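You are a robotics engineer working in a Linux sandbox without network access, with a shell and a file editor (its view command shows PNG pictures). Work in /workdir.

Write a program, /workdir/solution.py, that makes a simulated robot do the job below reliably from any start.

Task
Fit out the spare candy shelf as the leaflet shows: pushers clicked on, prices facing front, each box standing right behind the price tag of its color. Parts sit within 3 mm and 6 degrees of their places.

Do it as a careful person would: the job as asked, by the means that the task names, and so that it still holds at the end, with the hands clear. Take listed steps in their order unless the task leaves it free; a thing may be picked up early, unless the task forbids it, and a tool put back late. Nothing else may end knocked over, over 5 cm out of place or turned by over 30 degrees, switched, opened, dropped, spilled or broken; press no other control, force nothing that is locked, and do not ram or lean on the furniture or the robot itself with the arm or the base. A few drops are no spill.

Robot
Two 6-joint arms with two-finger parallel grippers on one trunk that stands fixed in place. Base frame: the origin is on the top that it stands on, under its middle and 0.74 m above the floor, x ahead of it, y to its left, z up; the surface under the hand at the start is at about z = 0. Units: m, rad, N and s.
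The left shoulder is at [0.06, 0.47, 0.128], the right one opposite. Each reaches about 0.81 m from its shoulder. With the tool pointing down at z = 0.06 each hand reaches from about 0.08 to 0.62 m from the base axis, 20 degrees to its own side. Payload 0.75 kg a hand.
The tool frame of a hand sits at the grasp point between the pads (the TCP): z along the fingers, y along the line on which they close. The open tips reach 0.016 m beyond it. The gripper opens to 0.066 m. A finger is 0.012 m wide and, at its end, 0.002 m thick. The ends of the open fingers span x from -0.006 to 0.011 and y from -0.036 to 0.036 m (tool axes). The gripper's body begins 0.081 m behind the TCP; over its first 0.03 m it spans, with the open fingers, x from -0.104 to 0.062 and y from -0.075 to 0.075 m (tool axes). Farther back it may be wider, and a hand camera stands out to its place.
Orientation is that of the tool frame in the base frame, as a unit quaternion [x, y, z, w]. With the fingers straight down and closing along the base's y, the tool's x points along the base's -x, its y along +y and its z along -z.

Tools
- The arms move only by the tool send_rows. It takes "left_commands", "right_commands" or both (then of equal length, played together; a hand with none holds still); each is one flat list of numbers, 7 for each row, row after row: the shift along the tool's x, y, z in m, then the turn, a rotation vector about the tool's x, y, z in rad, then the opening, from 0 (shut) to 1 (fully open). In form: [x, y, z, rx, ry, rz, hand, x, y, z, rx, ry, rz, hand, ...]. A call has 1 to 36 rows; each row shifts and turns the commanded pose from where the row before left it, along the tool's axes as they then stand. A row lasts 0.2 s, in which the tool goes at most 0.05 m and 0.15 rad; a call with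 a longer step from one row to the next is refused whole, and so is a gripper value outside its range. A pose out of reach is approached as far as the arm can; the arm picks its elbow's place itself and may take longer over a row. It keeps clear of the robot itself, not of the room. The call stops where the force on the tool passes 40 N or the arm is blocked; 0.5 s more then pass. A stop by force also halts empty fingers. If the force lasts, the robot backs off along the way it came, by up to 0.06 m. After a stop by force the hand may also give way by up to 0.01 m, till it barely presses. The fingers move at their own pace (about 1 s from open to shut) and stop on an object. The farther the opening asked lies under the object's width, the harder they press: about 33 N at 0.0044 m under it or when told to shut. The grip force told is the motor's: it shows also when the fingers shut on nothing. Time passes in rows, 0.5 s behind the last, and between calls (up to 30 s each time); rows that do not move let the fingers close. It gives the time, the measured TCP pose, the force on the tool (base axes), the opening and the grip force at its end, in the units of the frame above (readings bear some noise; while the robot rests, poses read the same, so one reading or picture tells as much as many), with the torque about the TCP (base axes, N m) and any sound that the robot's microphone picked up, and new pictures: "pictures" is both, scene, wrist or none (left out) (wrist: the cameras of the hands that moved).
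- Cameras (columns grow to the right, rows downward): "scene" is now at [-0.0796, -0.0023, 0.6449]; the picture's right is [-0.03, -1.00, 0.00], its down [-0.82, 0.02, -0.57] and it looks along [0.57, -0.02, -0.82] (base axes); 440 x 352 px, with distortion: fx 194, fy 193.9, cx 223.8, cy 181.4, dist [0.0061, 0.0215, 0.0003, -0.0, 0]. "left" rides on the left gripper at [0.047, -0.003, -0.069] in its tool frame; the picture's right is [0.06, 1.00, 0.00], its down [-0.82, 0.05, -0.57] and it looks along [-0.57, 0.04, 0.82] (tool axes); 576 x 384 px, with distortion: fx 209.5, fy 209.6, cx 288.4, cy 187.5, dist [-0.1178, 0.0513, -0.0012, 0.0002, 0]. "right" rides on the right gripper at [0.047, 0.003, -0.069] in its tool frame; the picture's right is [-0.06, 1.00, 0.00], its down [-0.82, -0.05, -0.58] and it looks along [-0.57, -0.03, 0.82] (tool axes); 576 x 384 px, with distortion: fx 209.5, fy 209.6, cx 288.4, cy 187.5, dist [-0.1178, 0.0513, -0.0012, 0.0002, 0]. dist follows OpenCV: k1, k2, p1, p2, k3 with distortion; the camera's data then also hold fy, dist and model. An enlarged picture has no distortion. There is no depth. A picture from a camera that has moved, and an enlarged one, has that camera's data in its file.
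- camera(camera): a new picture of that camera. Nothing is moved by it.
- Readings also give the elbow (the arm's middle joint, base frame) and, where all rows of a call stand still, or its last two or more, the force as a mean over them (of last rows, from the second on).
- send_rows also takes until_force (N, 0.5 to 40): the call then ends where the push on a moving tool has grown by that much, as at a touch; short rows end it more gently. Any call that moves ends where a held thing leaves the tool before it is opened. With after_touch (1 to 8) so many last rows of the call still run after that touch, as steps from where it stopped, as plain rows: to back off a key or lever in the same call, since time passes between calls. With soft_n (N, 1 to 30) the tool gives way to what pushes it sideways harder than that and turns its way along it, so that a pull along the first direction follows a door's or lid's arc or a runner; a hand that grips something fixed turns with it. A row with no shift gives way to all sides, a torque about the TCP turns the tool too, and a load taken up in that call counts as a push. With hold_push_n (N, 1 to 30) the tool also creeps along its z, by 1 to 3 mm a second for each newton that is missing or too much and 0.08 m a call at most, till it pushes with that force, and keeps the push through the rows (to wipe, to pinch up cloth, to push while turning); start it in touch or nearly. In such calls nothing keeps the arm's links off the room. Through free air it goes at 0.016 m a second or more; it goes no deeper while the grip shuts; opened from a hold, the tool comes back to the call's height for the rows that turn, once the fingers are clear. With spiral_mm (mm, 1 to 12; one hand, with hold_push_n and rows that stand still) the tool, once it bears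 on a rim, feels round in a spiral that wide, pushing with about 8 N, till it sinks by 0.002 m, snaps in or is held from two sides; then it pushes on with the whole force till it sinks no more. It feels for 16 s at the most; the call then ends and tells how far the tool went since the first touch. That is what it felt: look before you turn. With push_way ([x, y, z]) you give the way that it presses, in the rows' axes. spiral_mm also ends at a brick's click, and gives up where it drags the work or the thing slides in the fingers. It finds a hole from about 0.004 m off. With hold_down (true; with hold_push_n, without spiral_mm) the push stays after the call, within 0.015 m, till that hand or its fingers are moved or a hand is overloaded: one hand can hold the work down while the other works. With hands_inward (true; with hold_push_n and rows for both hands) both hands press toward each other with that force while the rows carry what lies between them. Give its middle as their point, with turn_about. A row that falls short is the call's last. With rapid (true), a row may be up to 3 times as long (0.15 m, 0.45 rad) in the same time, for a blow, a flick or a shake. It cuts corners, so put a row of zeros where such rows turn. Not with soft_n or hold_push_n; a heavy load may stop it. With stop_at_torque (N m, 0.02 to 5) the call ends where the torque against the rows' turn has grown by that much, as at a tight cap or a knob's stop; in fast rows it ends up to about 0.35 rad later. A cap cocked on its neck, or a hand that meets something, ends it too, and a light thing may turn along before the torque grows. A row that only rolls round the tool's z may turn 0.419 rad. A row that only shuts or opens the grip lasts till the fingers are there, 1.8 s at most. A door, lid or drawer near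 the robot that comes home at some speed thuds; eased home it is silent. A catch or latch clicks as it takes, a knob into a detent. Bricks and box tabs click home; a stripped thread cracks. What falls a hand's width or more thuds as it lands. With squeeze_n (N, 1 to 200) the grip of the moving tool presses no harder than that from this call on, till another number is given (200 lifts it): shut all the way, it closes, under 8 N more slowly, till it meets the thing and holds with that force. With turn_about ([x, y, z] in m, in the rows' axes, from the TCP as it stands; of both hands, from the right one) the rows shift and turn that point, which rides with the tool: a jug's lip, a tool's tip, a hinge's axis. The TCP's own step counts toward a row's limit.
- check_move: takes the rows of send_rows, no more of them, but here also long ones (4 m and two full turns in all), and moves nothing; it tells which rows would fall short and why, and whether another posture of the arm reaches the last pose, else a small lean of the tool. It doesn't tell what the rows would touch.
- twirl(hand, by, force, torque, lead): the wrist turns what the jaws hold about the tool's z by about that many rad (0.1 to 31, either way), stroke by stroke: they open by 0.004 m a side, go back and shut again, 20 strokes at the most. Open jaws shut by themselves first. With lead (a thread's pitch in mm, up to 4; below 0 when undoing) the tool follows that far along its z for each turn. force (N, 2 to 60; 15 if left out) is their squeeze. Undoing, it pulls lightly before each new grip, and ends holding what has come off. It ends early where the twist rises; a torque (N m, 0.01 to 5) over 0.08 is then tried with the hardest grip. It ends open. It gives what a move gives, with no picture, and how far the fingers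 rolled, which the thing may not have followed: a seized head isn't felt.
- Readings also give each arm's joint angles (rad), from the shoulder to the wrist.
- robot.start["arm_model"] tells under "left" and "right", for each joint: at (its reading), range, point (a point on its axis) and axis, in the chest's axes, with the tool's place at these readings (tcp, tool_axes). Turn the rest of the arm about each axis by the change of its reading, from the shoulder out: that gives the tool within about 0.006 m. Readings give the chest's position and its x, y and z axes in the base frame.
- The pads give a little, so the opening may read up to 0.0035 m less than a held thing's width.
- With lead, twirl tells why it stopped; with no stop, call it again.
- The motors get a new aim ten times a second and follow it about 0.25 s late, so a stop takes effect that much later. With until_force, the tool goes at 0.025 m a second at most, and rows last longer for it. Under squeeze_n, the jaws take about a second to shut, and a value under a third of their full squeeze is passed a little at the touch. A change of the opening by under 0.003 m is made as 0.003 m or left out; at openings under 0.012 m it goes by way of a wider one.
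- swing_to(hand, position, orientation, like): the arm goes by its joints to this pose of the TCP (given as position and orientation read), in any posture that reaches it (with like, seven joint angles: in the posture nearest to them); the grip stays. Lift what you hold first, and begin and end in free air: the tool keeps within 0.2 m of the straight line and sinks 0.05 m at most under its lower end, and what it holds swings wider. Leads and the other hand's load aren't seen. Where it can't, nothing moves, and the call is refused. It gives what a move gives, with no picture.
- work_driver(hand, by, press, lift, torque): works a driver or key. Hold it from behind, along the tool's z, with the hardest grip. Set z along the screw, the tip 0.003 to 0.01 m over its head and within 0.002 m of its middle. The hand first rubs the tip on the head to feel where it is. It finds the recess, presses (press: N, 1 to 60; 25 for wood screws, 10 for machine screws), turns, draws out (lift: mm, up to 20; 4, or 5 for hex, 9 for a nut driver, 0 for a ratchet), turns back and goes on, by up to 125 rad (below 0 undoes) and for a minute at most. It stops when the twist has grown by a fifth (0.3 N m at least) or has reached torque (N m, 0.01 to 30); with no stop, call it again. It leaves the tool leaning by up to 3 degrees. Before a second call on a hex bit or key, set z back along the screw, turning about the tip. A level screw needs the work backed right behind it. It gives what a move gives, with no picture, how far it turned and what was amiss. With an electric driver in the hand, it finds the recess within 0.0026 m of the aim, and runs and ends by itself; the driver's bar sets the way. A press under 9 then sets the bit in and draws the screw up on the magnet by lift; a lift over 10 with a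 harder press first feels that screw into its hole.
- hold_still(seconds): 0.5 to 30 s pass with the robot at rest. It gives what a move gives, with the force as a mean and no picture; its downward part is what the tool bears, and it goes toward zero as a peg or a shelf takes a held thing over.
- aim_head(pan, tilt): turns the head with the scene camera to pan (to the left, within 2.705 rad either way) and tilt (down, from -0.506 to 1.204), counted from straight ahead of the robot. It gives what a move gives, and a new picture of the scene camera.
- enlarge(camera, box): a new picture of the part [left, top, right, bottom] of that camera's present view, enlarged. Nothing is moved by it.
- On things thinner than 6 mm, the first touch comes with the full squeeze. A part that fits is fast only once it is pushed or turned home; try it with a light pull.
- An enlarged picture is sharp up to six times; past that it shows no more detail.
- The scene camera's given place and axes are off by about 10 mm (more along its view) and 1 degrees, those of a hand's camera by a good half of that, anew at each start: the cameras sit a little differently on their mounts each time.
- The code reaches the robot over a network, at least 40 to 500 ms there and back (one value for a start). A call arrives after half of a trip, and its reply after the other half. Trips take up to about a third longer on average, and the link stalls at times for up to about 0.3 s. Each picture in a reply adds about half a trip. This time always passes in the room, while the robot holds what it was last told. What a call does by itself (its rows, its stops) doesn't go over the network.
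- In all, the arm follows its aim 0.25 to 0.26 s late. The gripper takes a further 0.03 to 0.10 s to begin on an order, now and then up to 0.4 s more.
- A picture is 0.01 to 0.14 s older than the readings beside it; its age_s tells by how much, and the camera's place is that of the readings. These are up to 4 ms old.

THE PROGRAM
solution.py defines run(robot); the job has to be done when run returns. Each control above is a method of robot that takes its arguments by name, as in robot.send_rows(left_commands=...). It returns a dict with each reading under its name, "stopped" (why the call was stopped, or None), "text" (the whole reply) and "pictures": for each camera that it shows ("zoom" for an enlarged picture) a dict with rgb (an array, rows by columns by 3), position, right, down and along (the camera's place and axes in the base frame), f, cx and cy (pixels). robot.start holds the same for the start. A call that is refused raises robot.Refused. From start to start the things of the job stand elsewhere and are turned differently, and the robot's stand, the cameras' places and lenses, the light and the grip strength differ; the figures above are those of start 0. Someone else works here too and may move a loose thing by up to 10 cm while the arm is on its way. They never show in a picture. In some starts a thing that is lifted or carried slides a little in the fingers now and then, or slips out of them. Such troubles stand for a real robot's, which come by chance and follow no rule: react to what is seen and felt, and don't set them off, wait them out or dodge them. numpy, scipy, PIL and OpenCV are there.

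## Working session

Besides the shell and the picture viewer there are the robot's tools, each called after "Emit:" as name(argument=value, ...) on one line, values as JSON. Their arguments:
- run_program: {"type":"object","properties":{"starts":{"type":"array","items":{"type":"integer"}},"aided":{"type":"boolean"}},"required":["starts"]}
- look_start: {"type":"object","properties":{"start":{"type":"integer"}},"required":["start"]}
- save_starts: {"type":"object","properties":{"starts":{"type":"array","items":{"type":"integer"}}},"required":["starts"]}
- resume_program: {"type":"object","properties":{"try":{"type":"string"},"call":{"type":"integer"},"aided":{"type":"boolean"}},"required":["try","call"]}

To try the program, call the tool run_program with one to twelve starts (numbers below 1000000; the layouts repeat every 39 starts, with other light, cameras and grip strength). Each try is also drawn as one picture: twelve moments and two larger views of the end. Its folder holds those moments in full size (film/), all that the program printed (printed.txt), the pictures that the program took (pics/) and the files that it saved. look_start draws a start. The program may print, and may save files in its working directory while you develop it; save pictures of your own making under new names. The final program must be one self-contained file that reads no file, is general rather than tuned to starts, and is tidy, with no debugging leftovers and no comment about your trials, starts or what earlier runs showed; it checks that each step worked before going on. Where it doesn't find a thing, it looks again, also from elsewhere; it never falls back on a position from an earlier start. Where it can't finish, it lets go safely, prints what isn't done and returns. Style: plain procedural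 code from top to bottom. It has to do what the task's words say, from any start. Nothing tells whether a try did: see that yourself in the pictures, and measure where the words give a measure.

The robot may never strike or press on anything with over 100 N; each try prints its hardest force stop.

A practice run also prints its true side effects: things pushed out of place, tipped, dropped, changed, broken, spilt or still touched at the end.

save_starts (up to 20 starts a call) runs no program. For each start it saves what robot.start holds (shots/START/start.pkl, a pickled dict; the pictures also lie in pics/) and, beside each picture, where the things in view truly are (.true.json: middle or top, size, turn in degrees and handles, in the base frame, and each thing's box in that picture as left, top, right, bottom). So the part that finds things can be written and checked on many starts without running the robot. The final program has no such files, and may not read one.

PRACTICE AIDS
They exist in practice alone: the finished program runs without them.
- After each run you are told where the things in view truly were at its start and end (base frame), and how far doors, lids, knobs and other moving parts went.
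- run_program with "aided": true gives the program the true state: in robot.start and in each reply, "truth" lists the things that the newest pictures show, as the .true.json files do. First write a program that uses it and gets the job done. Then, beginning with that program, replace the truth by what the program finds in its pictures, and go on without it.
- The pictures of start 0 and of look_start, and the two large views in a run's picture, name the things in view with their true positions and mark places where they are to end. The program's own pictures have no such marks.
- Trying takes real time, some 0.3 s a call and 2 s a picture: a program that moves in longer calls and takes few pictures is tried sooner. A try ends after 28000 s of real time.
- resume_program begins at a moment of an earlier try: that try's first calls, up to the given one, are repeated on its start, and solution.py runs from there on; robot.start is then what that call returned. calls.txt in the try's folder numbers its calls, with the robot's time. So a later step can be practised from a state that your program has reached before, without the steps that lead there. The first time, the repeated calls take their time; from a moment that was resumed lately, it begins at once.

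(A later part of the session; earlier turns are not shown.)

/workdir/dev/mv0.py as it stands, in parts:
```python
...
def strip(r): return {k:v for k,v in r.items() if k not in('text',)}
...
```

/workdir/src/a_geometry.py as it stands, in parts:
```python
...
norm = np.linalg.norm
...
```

View /workdir/m1.png

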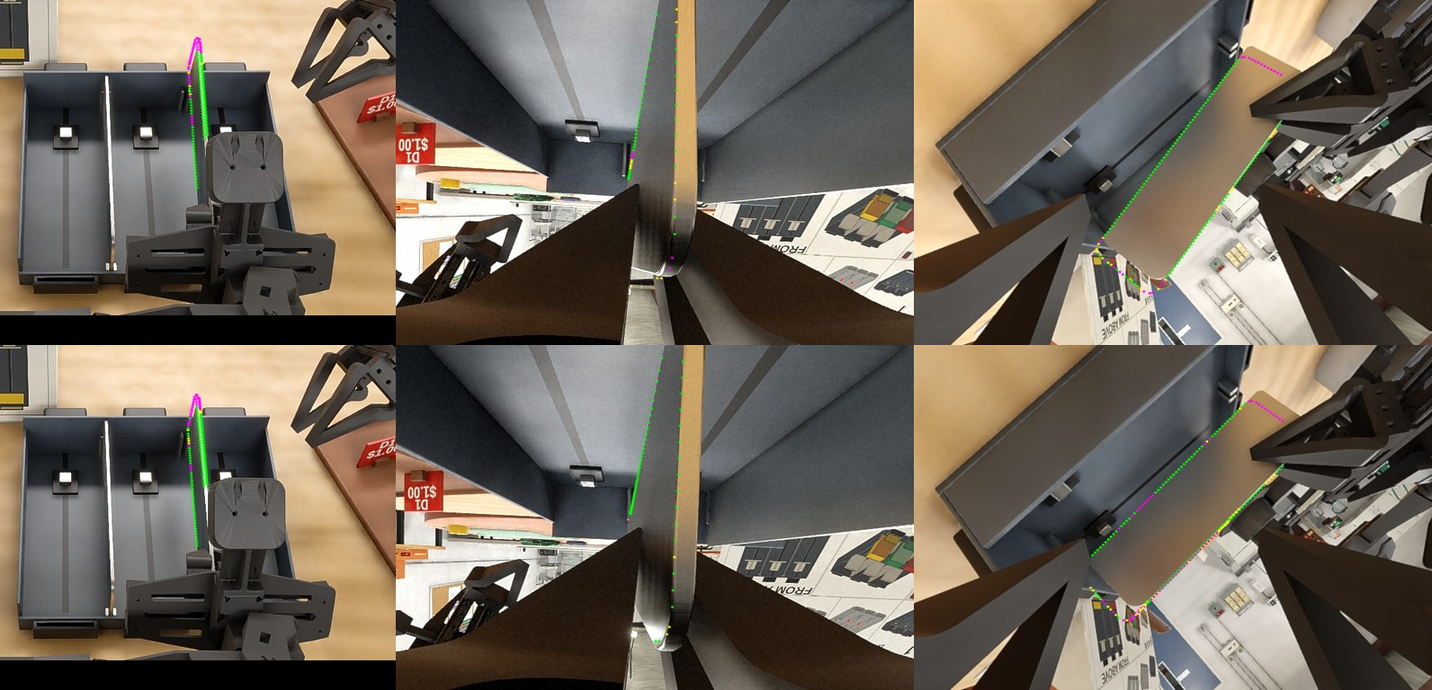

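View /workdir/m2.png

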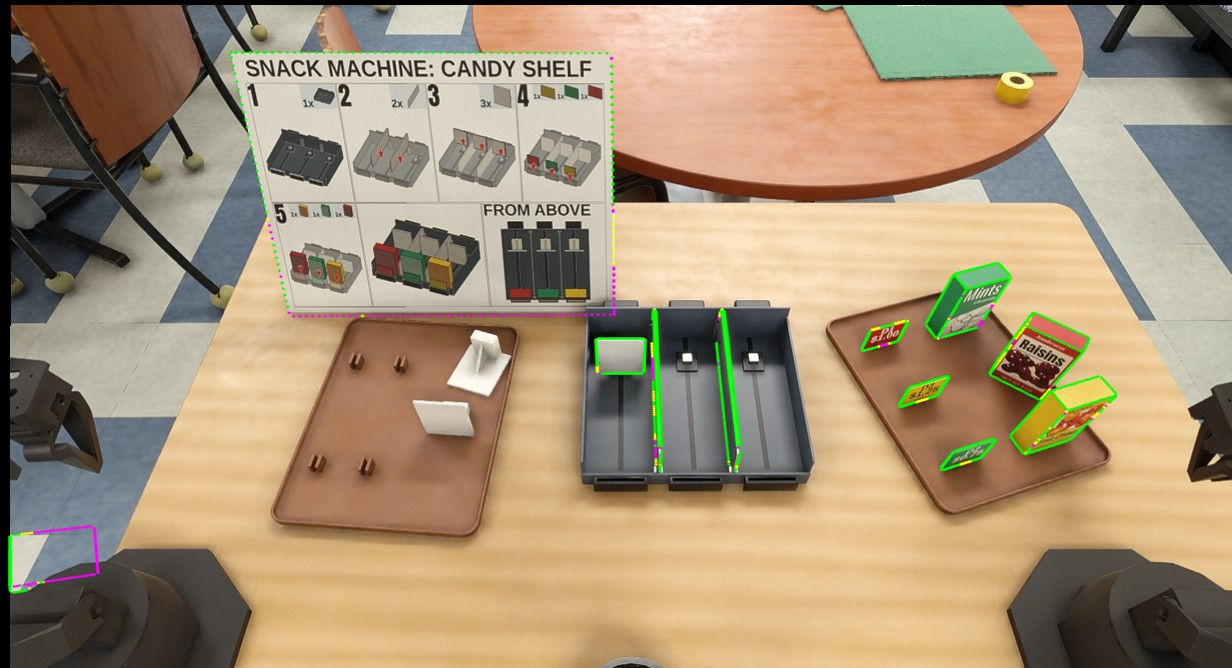

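```bash
cd /workdir && for d in runs/015_* runs/014_*; do echo -n "$d "; grep "sight\|calibrated" $d/log.txt | python3 -c "
import sys,re,numpy as np
o=[]
for l in sys.stdin:
    v=[float(x) for x in re.findall(r'-?\d+\.?\d*',l)]
    if 'calib' in l:o.append('| %.1f ||'%v[1])
    else:o.append('%.0f/%.0f'%(np.linalg.norm(v[1:4]),np.linalg.norm(v[4:7])))
print(' '.join(o))"; done
```

```text
runs/015_start31 21/4 10/1 7/1 6/1 0/0 1/0 0/0 0/0 | 1.8 || 14/3 3/0 0/0 2/0 1/0 0/0 0/0 0/0 | 0.7 ||
runs/015_start44 27/4 7/1 4/1 0/0 1/0 0/0 | 0.6 || 18/3 8/1 4/1 8/1 2/0 1/0 1/0 1/0 | 2.1 ||
runs/015_start45 17/4 11/1 0/0 3/0 0/0 1/0 1/0 0/0 | 1.2 || 16/5 5/0 3/0 1/0 1/0 0/0 0/0 | 0.8 ||
runs/015_start48 12/3 3/0 1/0 2/0 1/0 1/0 0/0 1/0 | 0.9 || 13/3 5/0 3/1 0/0 2/0 0/0 0/0 | 1.1 ||
runs/015_start50 7/2 1/1 0/0 2/0 0/0 1/0 1/0 0/0 | 0.8 || 11/2 3/0 1/0 2/0 0/0 1/0 1/0 0/0 | 0.9 ||
runs/015_start51 36/7 19/5 5/0 2/1 2/0 0/0 1/0 | 1.0 || 14/4 7/1 2/0 1/0 1/0 2/0 1/0 1/0 | 1.8 ||
runs/015_start60 12/6 9/1 1/0 1/1 0/0 1/0 0/0 0/0 | 0.8 || 9/6 8/1 2/0 2/0 0/0 0/0 0/0 | 0.7 ||
runs/015_start67 6/2 3/0 2/0 1/0 0/0 1/0 0/0 | 0.7 || 9/3 6/0 82/0 47/8 29/7 109/2 28/11 | 30.9 || 11/5 9/1 3/1 1/0 0/0 0/0 1/0 81/0 | 52.4 || 8/4 1/0 5/0 81/0 32/5 106/5
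runs/015_start71 19/5 6/0 2/0 2/0 0/0 1/0 0/0 | 0.9 || 14/3 2/0 2/0 1/0 0/0 1/0 1/0 0/0 | 0.8 ||
runs/015_start73 11/2 4/0 3/0 1/0 0/0 1/0 0/0 0/0 | 0.9 || 15/3 6/1 1/0 1/0 0/0 1/0 0/0 | 0.8 ||
runs/014_start0 runs/014_start13 runs/014_start21 runs/014_start31 runs/014_start5 runs/014_start7 Traceback (most recent call last):
  File "<string>", line 6, in <module>
    if 'calib' in l:o.append('| %.1f ||'%v[1])
                                         ~^^^
IndexError: list index out of range
Traceback (most recent call last):
  File "<string>", line 6, in <module>
    if 'calib' in l:o.append('| %.1f ||'%v[1])
                                         ~^^^
IndexError: list index out of range
Traceback (most recent call last):
  File "<string>", line 6, in <module>
    if 'calib' in l:o.append('| %.1f ||'%v[1])
                                         ~^^^
IndexError: list index out of range
Traceback (most recent call last):
  File "<string>", line 6, in <module>
    if 'calib' in l:o.append('| %.1f ||'%v[1])
                                         ~^^^
IndexError: list index out of range
Traceback (most recent call last):
  File "<string>", line 6, in <module>
    if 'calib' in l:o.append('| %.1f ||'%v[1])
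                                         ~^^^
IndexError: list index out of range
Traceback (most recent call last):
  File "<string>", line 6, in <module>
    if 'calib' in l:o.append('| %.1f ||'%v[1])
                                         ~^^^
IndexError: list index out of range
```

```bash
cd /workdir && for d in runs/015_*; do python3 - $d <<'E'
import sys,re,numpy as np
o=[];cur=''
for n,l in enumerate(open(sys.argv[1]+'/log.txt')):
    if l.startswith('PLAN'):cur=l.split()[1]
    if l.startswith('    shelf'):
        v=[float(x) for x in re.findall(r'-?\d+\.?\d*',l)]
        if np.hypot(v[1],v[2])>1.2:o.append(f'{n}:{cur}{v[1:]}')
print(sys.argv[1][-2:],*o)
E
done; grep -v "view " runs/015_start50/log.txt | grep -B16 "0792_done" | cut -c1-120
```

```text
31 257:pusher[1.3, -1.1, 0.4]
44 151:divider[6.0, 3.6, 0.0] 181:divider[2.1, 3.4, -0.7] 207:divider[-1.3, 0.8, -0.5] 288:pusher[11.2, 5.9, 0.5]
45 73:divider[1.0, -0.9, -0.1]
48
50
51 163:divider[0.3, -1.2, 0.4] 200:divider[-0.0, -2.2, 0.6] 215:divider[1.2, 1.1, -0.1]
60
67
71
73 187:pusher[-0.6, -1.6, -0.4]
     lower [0.3 0.8 0.7 1.  0.1] z 25.0 [1.7 6.4 1.2] 
     lower [-0.  -1.   0.4  1.1  0.1] z 21.5 [2.1 7.4 0.5] 
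     lower [ 0.2 -0.4  0.6  1.   0.1] z 19.7 [2.5 7.4 0.9] 
     lower [ 0.6 -0.7  0.6  1.  -0.5] z 18.6 [2.2 5.3 0.5] 
     lower [ 1.1  0.9  0.9  1.  -0.6] z 18.6 [1.8 3.1 1. ] 
     lower [ 0.4  0.1  0.8  1.  -0.5] z 14.8 [2.7 5.3 1. ] 
     lower [ 0.5  0.2  0.9  1.  -0.6] z 13.0 [1.8 3.8 0.9] 
     lower [-0.3  0.1  0.9  1.  -0.6] z 11.7 [2.1 4.2 1.2] 
     lower [-0.4 -0.3  0.9  1.  -0.6] z 9.1 [2.2 4.8 1.1] 
     lower [-0.3  0.2  1.1  1.  -0.7] z 7.9 [1.7 3.8 1.4] 
     lower [-0.2 -0.7  0.9  0.9 -0.7] z 5.7 [1.9 4.3 1.3] 
     lower [-0.7  1.6  1.4  0.9 -0.7] z 5.0 [2.2 5.2 4.5] 
     lower [-1.1  1.7  1.5  1.  -0.7] z 4.9 [2.1 9.1 6.3] 
    shelf 0.78 [-0.  0.  0.]
   0785_grip green box like 0.56 moved [-0.  -0.2  0.4  0.2  1.5 -0. ] 1313.6
    shelf 0.80 [0. 0. 0.]
   0792_done green box like 0.71 off [-0.3 -2.   0.1  0.1  0.3 -0.9] 1322.4
```

```bash
cd /workdir && sed -n 112,152p runs/015_start44/log.txt | grep -v "view " | cut -c1-110; sed -n 250,292p runs/015_start44/log.txt | grep -v "view " | cut -c1-130
```

```text
     lower [ 1.7  0.2 -0.9  1.7  1. ] z 31.5 [-0.9 13.5  0.3] 
     lower [ 0.2  0.8 -1.2  1.6  1.2] z 27.7 [ 0.9 -4.2  0.7] 
     lower [ 0.3  0.8 -1.1  1.6  1.2] z 26.4 [-0.3  6.7  1.6] 
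     lower [ 0.1  0.4 -1.2  1.3  1.2] z 24.2 [0.3 1.  1.7] 
     lower [ 0.7  0.1 -1.4 -0.   1.2] z 24.1 [0.1 0.6 2.3] 
     lower [ 0.7 -0.1 -1.4 -0.1  1.2] z 23.7 [-1.   3.9  2.7] 
     lower [ 1.5 -0.7 -1.3 -0.3  1. ] z 22.8 [-1.1 14.5  3.6] 
   NOT IN [  2.5  -0.7  17.8  -1.4 -10.3   0.9]
    shelf 0.83 [ 0. -0.  0.]
   0209_grip divider like 0.79 moved [ 1.7 -0.2  1.5  0.5 -0.6  0.6] 329.9
     lower [ 0.5 -0.  -0.5  1.3  0.4] z 27.2 [-0.3  6.4 -0.2] 
     lower [ 0.5 -0.2 -0.6  1.3  0.4] z 27.2 [ 0.   5.4 -0.1] 
     lower [ 0.5 -0.7 -0.6  1.3  0.4] z 27.1 [-1.2 15.9  0.7] 
     lower [-0.5 -0.5 -0.7  1.4  0.3] z 24.3 [ 1.1 -6.7 -0.5] 
     lower [ 0.1 -0.4 -0.6 -0.   0.3] z 24.0 [ 0.8 -2.4 -1. ] 
     lower [-0.1 -0.2 -0.7 -0.1  0.3] z 22.4 [ 1.6 -8.4  0.1] 
     lower [-0.6 -0.2 -0.8 -0.1  0.3] z 20.7 [ 2.2 -8.3  0.2] 
     lower [-0.9 -1.1 -0.8  0.  -0.1] z 18.7 [  0.1 -11.8   0.3] 
     lower [-0.5 -1.  -0.8 -0.  -0.4] z 16.4 [  1.  -13.5   0.2] 
     lower [-0.9 -0.8 -0.7  0.  -0.5] z 15.1 [  0.8 -13.3   0. ] 
     lower [-0.5 -0.8 -1.   0.  -0.5] z 13.5 [  0.7 -13.8   0.1] 
     lower [-1.  -1.  -1.1 -0.1 -0.6] z 13.0 [ -0.5 -12.6   1.2] 
     lower [-1.1 -0.9 -1.3 -0.1 -0.7] z 12.8 [ -0.2 -13.    1.8] 
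     lower [-1.2 -0.9 -1.6 -0.1 -0.8] z 12.6 [ -0.1 -13.    2.5] 
     lower [-1.2 -0.9 -1.7 -0.1 -1. ] z 12.5 [ -0.6 -12.5   3.1] 
     lower [-1.2 -1.2 -1.8 -0.1 -1. ] z 12.4 [ -1.2 -10.7   3.7] 
     lower [-1.2 -1.2 -2.  -0.1 -1.2] z 12.2 [ -1.9 -10.5   4.9] 
     lower [-1.1 -1.3 -2.2 -0.1 -1.3] z 11.8 [ -2.  -10.    5.3] 
     lower [-0.9 -1.2 -2.3 -0.1 -1.5] z 10.3 [ -1.6 -11.9   4.6] 
     lower [-1.7 -1.5 -2.4  0.  -1.7] z 9.7 [ -2.1 -11.6   5.5] 
     lower [-1.8 -1.9 -2.7 -0.1 -2.1] z 9.6 [ -2.  -13.    5.6] 
     lower [-1.9 -2.1 -2.9 -0.  -2.4] z 9.5 [ -1.8 -14.5   6.1] 
     lower [-1.9 -2.3 -3.1 -0.  -2.6] z 9.6 [ -2.4 -13.6   7.4] 
     lower [-1.9 -2.8 -3.5 -0.1 -3.1] z 9.6 [ -1.5 -16.5   7.2] 
     lower [-2.  -2.3 -3.7  0.  -3.5] z 9.6 [ -1.6 -17.7   7.3] 
     lower [-1.8 -1.8 -3.8 -0.  -3.7] z 9.6 [ -1.9 -17.6   8.2] 
   NOT IN [-1.6 -1.8  4.6 -3.7 -1.4 -3.8]
    shelf 0.80 [6.  3.6 0. ]
     press 20 [61.8 81.2  8.7  0.1 -0.2 -0.5] [-9.43, -1.33, 17.44] {'heard': 'snap'}
    shelf 0.87 [ 1.   0.6 -0.4]
   0372_done pusher like 0.70 off [ 0.5  0.   0.2 -0.1 -0.3 -0.3] 529.6
    shelf 0.85 [0. 0. 0.]
   stock divider ('0.91', array([-0.2, -0.8, -0. , -0.6,  0.4, -0. ]))
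   stock divider ('0.86', array([-1.2,  0.1, -0.2,  0.1,  0.8, -0.1]))
PLAN pusher 3.6 [('left', 4)] 539.9
   0385_take pusher like 0.75 moved [-1.2  0.2  1.5 -0.2 -0.5  0.5] 546.8
   0387_take pusher like 0.72 moved [ 0.2 -0.3 -0.2 -0.3 -0.   0.1] 549.2
   closed 0.0029 [-1.2 -1.2 -0.   0.1 -0.4  0.3]
   0391_grip pusher like 0.64 moved [-0.1  0.7  0.8 -1.1 -0.7 -1.1] 555.1
    shelf 0.88 [ 0. -0. -0.]
   0398_grip pusher like 0.61 moved [-0.1 -0.5 -0.6  0.7  0.6  0.8] 565.4
    shelf 0.88 [-0. -0. -0.]
   0406_grip pusher like 0.54 moved [-0.3  0.1  0.3  0.2  0.4 -0. ] 573.2
     lower [ 1.8  1.7  0.1 -0.  -0.7] z 23.7 [-2.5  2.4  0.7] 
     lower [-0.7 -0.6  0.1 -0.  -0.8] z 22.7 [-0.9  2.4  1.6] 
     lower [ 0.8  0.5  0.2  0.  -0.8] z 20.4 [-0.8  0.3  1.5] 
     lower [-0.6  0.1  0.2  0.  -0.8] z 17.7 [ 2.6 -2.9  1.4] 
     lower [-0.1 -0.7  0.  -0.2 -0.6] z 16.4 [ 0.9 -1.   1.8] 
     lower [-0.3  0.4  0.2  0.1 -0.7] z 13.3 [-3.8  4.3  0.7] 
     lower [ 0.2  0.1  0.2  0.1 -0.6] z 11.5 [-2.3  2.6  1.4] 
     lower [ 0.3  0.3  0.2  0.2 -0.6] z 10.1 [-3.2  4.   1.8] 
     lower [ 0.6 -0.3  0.1  0.1 -0.7] z 9.9 [-6.8  8.7  3.4] 
     lower [ 0.7 -0.4  0.1  0.1 -0.6] z 9.8 [ 4.5 -4.8  5.2] 
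     lower [ 0.8 -0.4 -0.1  0.1 -0.4] z 9.8 [ 4.7 -4.   6.2] 
     press 10 [61.1 -0.3 10.1 -0.1 -0.1 -0.3] [-6.77, -1.42, 10.24] 
     press 15 [61.5 -0.1 10.3 -0.2 -0.3 -0.4] [-6.61, -7.93, 15.78] 
  !! call 420 594.5 None {'heard': 'snap'}
     press 20 [72.7  6.6  9.3  0.  -0.9  0.3] [-7.95, -7.7, 19.29] {'heard': 'snap'}
    shelf 0.84 [11.2  5.9  0.5]
```

```bash
cd /workdir && cat > dev/sum.py <<'E'
import sys,re,glob,numpy as np
for d in sorted(glob.glob('runs/%s_*'%sys.argv[1])):
    o=[]
    for n,l in enumerate(open(d+'/log.txt')):
        v=[float(x) for x in re.findall(r'-?\d+\.?\d*',l)]
        if l.startswith('PLAN'):
            w=l.split();o.append('| '+''.join(x[0] for x in w[1:4] if x.isalpha())+':'+''.join(a[0]+b for a,b in re.findall(r"'(\w+)', (\d+)",l)))
        if 'NOT IN' in l:o.append('x%.0f'%v[2])
        if 'TROUBLE' in l:o.append('<<%d %s>>'%(n+1,l[8:70].strip()))
        if 'MISSING' in l or 'ASTRAY' in l or 'SEEK' in l:o.append(l.strip()[:40])
        if 'thud' in l and '!!' in l:o.append('THUD')
        if '_grip' in l and (np.linalg.norm(v[2:5])>4 or np.linalg.norm(v[5:8])>4 or v[1]<0.3):o.append('(g%d %.2f %.0fmm %.0fd)'%(v[0],v[1],np.linalg.norm(v[2:5]),np.linalg.norm(v[5:8])))
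        if l.startswith('    shelf') and np.hypot(v[1],v[2])>3:o.append('S%.0f'%np.hypot(v[1],v[2]))
    p=[]
    for x in o:
        if not(x[0] in 'MA' and x in p):p.append(x)
    print(d[14:],' '.join(p)[:int(sys.argv[2]) if len(sys.argv)>2 else 900])
E
python3 dev/sum.py 015 520
```

```text
31 | d:l34 | d:l34 | p:l27 | p:l25 | p:l116r29 | rpt:r106 | gpt:r165 x10 | ypt:r165 x10 | rb:r49 | gb:r47 | yb:r44
44 | d:l34 (g74 0.57 7mm 2d) x18 | d:l53 x18 x5 S7 S4 (g276 0.36 5mm 3d) x-7 (g285 0.71 5mm 3d) | p:l24 | p:l4 S13 | p:r31 (g460 0.69 5mm 3d) | rpt:r135 | gpt:r165 | ypt:r135 | rb:r42 (g708 0.62 6mm 6d) | gb:r45 | yb:r44
45 MISSING pusher | d:l34 (g79 0.54 7mm 2d) | d:l33 (g164 0.62 9mm 0d) <<147 the pusher is not to be seen [423.3, 227]>> <<154 the pusher is not to be seen [423.3, 235]>> <<161 the pusher is not to be seen [423.3, 243]>> <<168 the pusher is not to be seen [423.3, 251]>> <<175 the pusher is not to be seen [423.3, 259]>> <<182 the pusher is not to be seen [423.3, 267]>> <<189 the pusher is not to be seen [423.3, 275]>> <<196 the pusher is not to be seen [423.3, 283]>> <<203 the pusher is not to be seen [423.3, 291]>>
48 | d:l34 | d:l35 | p:l27 <<138 the pusher is not where it was [400.4, 225]>> MISSING pusher | p:l27 | p:l117r29 <<230 the pusher is not to be seen [655.1, 373]>> <<235 the pusher is not to be seen [655.1, 381]>> <<240 the pusher is not to be seen [655.1, 389]>> <<245 the pusher is not to be seen [655.1, 397]>> <<250 the pusher is not to be seen [655.1, 405]>> <<255 the pusher is not to be seen [655.1, 413]>> <<260 the pusher is not to be seen [655.1, 421]>> <<265 the pusher is not to be seen [655.1, 429]>> <<270 the
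50 | d:l34 | d:l34 (g164 0.56 4mm 0d) ASTRAY divider | p:l117r49 | p:l117r29 | p:l116r27 | rpt:r199 | gpt:r135 | ypt:r165 x10 x10 | rb:r49 | gb:r44 ASTRAY green box | yb:r44
51 | d:l34 (g76 0.72 4mm 1d) | d:l50r19 (g163 0.58 5mm 2d) (g171 0.74 3mm 6d) x16 x10 x9 x7 x14 x13 x12 x10 x15 x15 | p:l26 | p:l117r27 | p:l117r27 | rpt:r165 | gpt:r165 | ypt:r135 x10 | rb:r44 (g828 0.60 6mm 4d) x4 | gb:r44 x-2 x-2 ASTRAY green box | yb:r45
60 MISSING pusher | d:l34 x17 | d:l35 (g159 0.48 6mm 1d) <<151 the pusher is not to be seen [410.6, 223]>> <<158 the pusher is not to be seen [410.6, 231]>> <<165 the pusher is not to be seen [410.6, 239]>> <<172 the pusher is not to be seen [410.6, 247]>> <<179 the pusher is not to be seen [410.6, 255]>> <<186 the pusher is not to be seen [410.6, 263]>> <<193 the pusher is not to be seen [410.6, 271]>> <<200 the pusher is not to be seen [410.6, 279]>> <<207 the pusher is not to be seen [410.6, 287]>>
67 
71 MISSING pusher | d:l36 x17 ASTRAY divider | d:l2 (g168 0.48 7mm 3d) x36 (g233 0.59 3mm 8d) x40 x39 x40 x40 x40 x37 (g463 0.70 1mm 4d) <<357 the left arm stopped: left hand out of reach, approached as fa>> | d:l0r34 (g500 0.45 7mm 3d) (g508 0.56 5mm 1d) | p:l117r28 | pi: <<468 no way was found to take the pusher to its place [1004.9, 633]>> | pi: <<476 no way was found to take the pusher to its place [1004.9, 641]>> | pi: <<484 no way was found to take the pusher to its place [1004.9, 649]>> | pi: <<492 no way was f
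73 MISSING pusher | d:l34 (g77 0.72 6mm 1d) | d:l35 (g153 0.68 7mm 1d) x17 | p:l116r51 <<198 the pusher is not to be seen [609.7, 306]>> <<204 the pusher is not to be seen [609.7, 314]>> <<210 the pusher is not to be seen [609.7, 322]>> <<216 the pusher is not to be seen [609.7, 330]>> <<222 the pusher is not to be seen [609.7, 338]>> <<228 the pusher is not to be seen [609.7, 346]>> <<234 the pusher is not to be seen [609.7, 354]>> <<240 the pusher is not to be seen [609.7, 362]>> <<246 the pusher is not to be seen [
```

```bash
cd /workdir && sed -n 108,235p runs/015_start51/log.txt | grep -v "view " | cut -c1-110 | awk '{ if ($1=="lower") {n++; if(n%2==0) print} else print}'
```

```text
     lower [ 0.1 -0.4  1.   0.4  0.4] z 28.2 [-0.9 -5.1  0.5] 
     lower [ 0.6 -0.2  1.   0.4  0.2] z 24.9 [ 0.9 -5.8  0.2] 
     lower [ 0.4  0.6  0.9 -0.1  0.1] z 22.3 [ 0.3 -6.7  2.8] 
     lower [0.3 0.6 1.2 0.1 0.3] z 20.8 [-0.2  4.3  1. ] 
   NOT IN [ 1.   1.1 15.6  1.4 -8.4  0.6]
    shelf 0.81 [-0.  0.  0.]
   0203_grip divider like 0.72 moved [ 0.2 -0.3  0.2  0.1  2.2  0.2] 363.3
     lower [-0.4 -0.5  1.4  1.8 -0.2] z 26.4 [ 0.7  4.  -0.7] 
     lower [-0.5 -0.5  1.2  0.5 -0.3] z 23.2 [ 0.3 -5.4  0.4] 
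     lower [-0.5  0.6  1.2  0.   0.2] z 20.5 [-0.7  4.9 -1.4] 
     lower [ 0.8  0.5  1.9 -0.1  0.3] z 17.7 [-0.2  3.1  3.1] 
     lower [ 0.1  0.7  2.1 -0.   0.5] z 16.1 [-2.6 -4.   7.3] 
     lower [-0.3  1.1  2.2 -0.2  0.7] z 15.1 [-3.3  0.9 10. ] 
   NOT IN [ 0.1  1.1 10.1  2.2 -5.2  0.8]
    shelf 0.80 [ 0.1 -0.  -0. ]
   0221_grip divider like 0.76 moved [ 0.1 -0.2 -0.4 -0.2  1.8  0.5] 386.4
     lower [0.1 0.4 2.2 2.5 0.1] z 20.0 [-1.1  3.8  0.6] 
     lower [0.3 0.4 2.  0.6 0.1] z 16.9 [-2.6 -2.6  1.7] 
     lower [-0.5  0.5  2.1  0.   0.1] z 14.1 [-3.9 -3.   4.2] 
     lower [-0.5  1.4  2.3 -0.2  0.2] z 13.8 [-6.7 -4.   9.4] 
   NOT IN [ 0.1  1.7  8.8  2.2 -4.2  0.2]
    shelf 0.81 [0.2 0.2 0. ]
   0237_grip divider like 0.75 moved [ 0.   0.  -0.4 -0.3 -0.5 -0.6] 406.6
     lower [0.2 0.8 1.  5.4 0.3] z 20.6 [-3.9  2.8  0.7] 
     lower [0.1 0.9 1.8 3.8 0.5] z 17.1 [-4.1 -0.1  3.3] 
     lower [0.4 1.  2.  1.5 0.9] z 14.9 [-5.2  0.6  5.1] 
     lower [0.2 1.4 2.2 0.5 1. ] z 12.5 [-4.6  1.2  6. ] 
   NOT IN [ 0.3  1.4  7.2  2.3 -3.5  1.3]
    shelf 0.82 [ 0.3 -1.2  0.4]
   0255_grip divider like 0.77 moved [-0.1  0.2  0.1 -0.   1.4  0.3] 429.6
    shelf 0.81 [ 0.1  0.1 -0. ]
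   0264_grip divider like 0.73 moved [ 0.4 -0.2  0.1  0.6 -1.9 -0.2] 442.3
     lower [ 1.1 -0.4  0.5  2.1  0.9] z 43.9 [-0.6  1.4  1.8] 
     lower [-0.4 -0.1  0.2  2.2  0.5] z 35.1 [ 0.8 -1.1  1.4] 
     lower [0.3 1.8 0.3 2.2 1. ] z 31.9 [-1.   1.8  0.6] 
     lower [-0.3  1.   0.4  2.3  1. ] z 29.0 [-1.1 -2.4  0.9] 
     lower [-1.3  0.2  0.1  2.3  0.7] z 24.8 [ 0.4 -3.8  1. ] 
     lower [-0.2  0.5  0.3  0.4  1. ] z 21.4 [-1.1 -2.4  1.6] 
     lower [ 1.   0.8  0.6 -0.3  1.2] z 19.9 [-2.9  3.7  4.4] 
   NOT IN [ 1.4  1.  14.4  0.8 -7.8  1.1]
    shelf 0.84 [ 0. -0.  0.]
   0284_grip divider like 0.70 moved [-0.8  0.4  0.1  0.1  1.8  0.4] 468.5
     lower [-1.   1.5  0.5  2.7  1.1] z 25.4 [-1.   7.6 -2. ] 
     lower [-0.   0.6  1.2  1.3  1.2] z 22.8 [-1.5  7.   0.1] 
     lower [-0.2  0.7  1.8 -0.1  1.3] z 19.5 [-1.4  4.6  3.1] 
   NOT IN [ 0.9  0.8 13.2  1.8 -7.5  1.6]
    shelf 0.82 [-0.  -2.2  0.6]
   0301_grip divider like 0.73 moved [ 0.3 -0.1  0.  -0.7  0.9 -0.4] 490.2
     lower [ 1.1 -0.5 -1.   2.7  0.1] z 24.7 [-4.3 -8.8  2.6] 
     lower [ 1.1 -0.8 -1.3  1.2  0.1] z 21.5 [-4.4 -9.7  3.3] 
     lower [ 1.  -0.7 -1.5 -0.  -0.2] z 17.7 [ -3.3 -10.    3.3] 
     lower [ 1.  -0.1 -1.4 -0.  -0.5] z 16.9 [ -3.8 -12.    6.9] 
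     lower [ 1.4  0.3 -1.3 -0.2 -0.6] z 16.6 [ -4.7 -13.8  11.6] 
   NOT IN [ 1.6  0.8 11.6 -1.3 -6.  -0.7]
    shelf 0.81 [ 1.2  1.1 -0.1]
   0316_grip divider like 0.72 moved [-0.8  0.1 -0.5  0.7  2.2 -0.3] 508.6
     lower [-0.   0.2 -0.2  1.9  0.5] z 20.9 [-0.8 -0.6  2.8] 
     lower [ 0.1  0.1 -0.2  0.   0.5] z 17.9 [-1.  -0.7  2.5] 
     lower [-0.9  0.5 -0.2 -0.   0.5] z 15.5 [-3.5 -4.8  6.9] 
     lower [-0.7  1.2 -0.2 -0.1  0.7] z 15.4 [ -6.5 -10.5  11.4] 
   NOT IN [-0.3  1.2 10.4 -0.2 -5.1  0.7]
    shelf 0.82 [0.5 0.4 0. ]
   0330_grip divider like 0.75 moved [-0.  -0.1  0.2 -0.3  2.3  0.4] 525.8
    shelf 0.83 [-0. -0. -0.]
```

```bash
cd /workdir && for k in divider pusher tag box; do for t in take grip; do echo -n "$k $t: "; grep -h "_$t.*$k like" runs/01[45]_*/log.txt | sed 's/.*like \([0-9.]*\).*/\1/' | sort -n | awk '{a[NR]=$1} END{print NR, a[1],a[2],a[3],a[4],a[5],a[6], "p10",a[int(NR/10)+1],"med",a[int(NR/2)]}'; done; done; grep -h "_take" runs/01[345]_*/log.txt | python3 -c "
import sys,re,numpy as np
for l in sys.stdin:
    v=[float(x) for x in re.findall(r'-?\d+\.?\d*',l)]
    if len(v)<8 or np.linalg.norm(v[2:5])>5.5 or np.linalg.norm(v[5:8])>3.5:print(l.strip())"; grep -n -B12 "left the tool" runs/014_start7/log.txt | head -30 | cut -c1-150
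```

```text
divider take: 72 0.31 0.34 0.36 0.36 0.48 0.48 p10 0.57 med 0.86
divider grip: 248 0.32 0.34 0.36 0.36 0.39 0.41 p10 0.48 med 0.66
pusher take: 90 0.54 0.59 0.59 0.59 0.62 0.62 p10 0.64 med 0.74
pusher grip: 154 0.46 0.47 0.49 0.49 0.52 0.52 p10 0.58 med 0.69
tag take: 53 0.29 0.43 0.60 0.66 0.70 0.71 p10 0.71 med 0.84
tag grip: 698 0.58 0.64 0.65 0.66 0.69 0.69 p10 0.79 med 0.85
box take: 48 0.84 0.84 0.85 0.86 0.86 0.86 p10 0.86 med 0.88
box grip: 105 0.47 0.48 0.49 0.49 0.50 0.50 p10 0.51 med 0.62
0650_take pusher none 1062.4
1426_take green price tag none 2144.8
0169_take divider like 0.55 moved [-0.5 -0.2  6.1  0.  -1.7  0.1] 303.0
1794_take yellow price tag none 2094.0
0959_take green price tag none 1469.4
0440_take divider none 821.1
0453_take divider none 852.3
0466_take divider none 877.0
0479_take divider none 901.9
0492_take divider none 927.2
0567_take pusher none 1076.4
0580_take pusher none 1107.3
0593_take pusher none 1138.1
0606_take pusher none 1169.3
0619_take pusher none 1200.4
0632_take pusher none 1231.3
0662_take green price tag none 1284.4
0675_take green price tag none 1305.8
0688_take green price tag none 1327.2
0701_take yellow price tag like 0.29 moved [-0.3 -0.3  0.   0.  -1.2  4. ] 1349.8
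0714_take yellow price tag none 1373.8
0727_take yellow price tag none 1397.4
0740_take red box none 1422.4
0753_take red box none 1447.4
0766_take red box none 1472.8
0779_take green box none 1496.3
0792_take green box none 1518.5
0805_take green box none 1540.7
0818_take yellow box none 1561.2
0830_take yellow box none 1577.6
0842_take yellow box none 1594.5
2951_take green box none 3196.2
0724_take green box like 0.93 moved [-4.7  3.   4.7 -0.1  0.  -0.1] 1311.5
0760_take green box like 0.90 moved [-3.2  4.1  4.   0.1 -0.2  0.1] 1029.9
0223_take pusher none 397.4
0376_take pusher like 0.84 moved [ 3.9 -2.2  3.5 -0.  -0.6 -0.7] 687.5
0141_take divider like 0.89 moved [ 0.4 -3.   1.  -3.5 -0.3  0.1] 323.9
270-     lower [ 0.4 -1.7 -0.1 -0.2 -0.7] z 23.3 [ -0.5 -10.2   4.8] 
271-    shelf 0.72 [-0.  -0.1  0. ]
272-    view scene 0.71 [ 0.   0.  -0.3 -0.1 -0.1 -0. ]
273-    view left 0.77 [-0.2 -0.  -0.1  0.1 -0.1 -0. ]
274-    view right 0.80 [-0.2 -0.1 -0.3  0.1  0.  -0.1]
275-   0355_grip divider like 0.64 moved [ 0.2  0.3  0.1 -0.1  1.5 -0.1] 491.6
276-   NOT IN [  3.3  -0.4  23.5  -0.1 -11.4  -0.1]
277-    shelf 0.65 [ 0.1  0.1 -0. ]
278-    view scene 0.68 [-0.   0.1 -0.2 -0.1 -0.1 -0. ]
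279-    view left 0.69 [-0.  -0.5  0.3  0.1  0.1 -0. ]
280-    view right 0.77 [-0.3 -0.1 -0.2  0.  -0.  -0.1]
281-   0360_grip divider like 0.70 moved [ 0.  -0.5 -0.  -0.3 -0.1  0. ] 494.4
282:  !! call 363 500.8 stopped in row 8 (left hand): the held thing left the tool; the commanded pose is now the measured one {'stopped in row 8 (lef
```

```bash
cd /workdir && grep -A7 "1426_take\|1794_take\|0959_take green\|2951_take\|0650_take" runs/01[34]_*/log.txt | grep -v "view \| shelf " | cut -c6-140
```

```text
014_start0/log.txt:   0650_take pusher none 1062.4
014_start0/log.txt-TROUBLE the pusher is not where it was [1065.7, 652]
014_start0/log.txt-PLAN pusher 3.7 [('left', 23)] 1080.2
014_start0/log.txt-   0665_take pusher like 0.89 moved [ 0.1 -0.3  0.4 -0.2 -0.6 -0.1] 1100.1
014_start0/log.txt-   0668_take pusher like 0.87 moved [-0.1 -0.2  0.3  0.2  0.  -0.1] 1104.7
014_start0/log.txt-   closed 0.0029 [ 1.5 -0.   0.2 -0.   0.2  0.5]
014_start0/log.txt-   0672_grip pusher like 0.77 moved [-0.6  0.4  0.6  0.4  0.5 -0.8] 1111.6

014_start0/log.txt:   1426_take green price tag none 2144.8
014_start0/log.txt-TROUBLE the green price tag is not where it was [2148.1, 1428]
014_start0/log.txt-  MISSING green box
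014_start0/log.txt-PLAN green price tag inf [] 2150.8
014_start0/log.txt-TROUBLE no way to take it there was found [2150.8, 1435]
014_start0/log.txt-  MISSING green box
014_start0/log.txt-PLAN green price tag inf [] 2150.8
014_start0/log.txt-TROUBLE no way to take it there was found [2150.8, 1441]

014_start13/log.txt:   1794_take yellow price tag none 2094.0
014_start13/log.txt-TROUBLE the yellow price tag is not where it was [2096.5, 1796]
014_start13/log.txt-  MISSING green box
014_start13/log.txt-PLAN yellow price tag inf [] 2098.8
014_start13/log.txt-TROUBLE no way to take it there was found [2098.8, 1803]
014_start13/log.txt-  MISSING green box
014_start13/log.txt-PLAN yellow price tag inf [] 2098.8
014_start13/log.txt-TROUBLE no way to take it there was found [2098.8, 1809]

014_start21/log.txt:   0959_take green price tag none 1469.4
014_start21/log.txt-TROUBLE the green price tag is not where it was [1472.4, 961]
014_start21/log.txt-PLAN green price tag inf [] 1475.0
014_start21/log.txt-TROUBLE no way to take it there was found [1475.0, 968]
014_start21/log.txt-PLAN green price tag inf [] 1475.0
014_start21/log.txt-TROUBLE no way to take it there was found [1475.0, 974]
014_start21/log.txt-PLAN yellow price tag 3.3 [('right', 170)] 1475.0
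014_start21/log.txt-   0983_take yellow price tag like 0.89 moved [ 1.  -0.2  0.3  0.   0.5  0.2] 1488.2

014_start21/log.txt:   1794_take yellow box like 0.85 moved [ 1.5 -0.7  0.7 -0.4  0.1 -0.1] 2513.3
014_start21/log.txt-   1797_take yellow box like 0.86 moved [ 0.1 -0.2 -0.7  0.4  0.   0. ] 2517.6
014_start21/log.txt-   closed 0.0247 [0.  0.8 0.3 0.  0.3 0.2]
014_start21/log.txt-   1801_grip yellow box like 0.65 moved [-0.3 -0.2  0.  -0.5  0.3  0.3] 2524.8

014_start7/log.txt:   2951_take green box none 3196.2
014_start7/log.txt-TROUBLE the green box is not where it was [3198.6, 2953]
014_start7/log.txt-  MISSING red price tag
014_start7/log.txt-  MISSING green price tag
014_start7/log.txt-  MISSING yellow price tag
014_start7/log.txt-PLAN green box 2.2 [('right', 44)] 3208.9
014_start7/log.txt-   2964_take green box like 0.89 moved [0.6 0.5 0.4 0.2 0.  0.5] 3215.4
014_start7/log.txt-   2967_take green box like 0.89 moved [-0.  -0.1  0.2 -0.1 -0.   0. ] 3219.0
```

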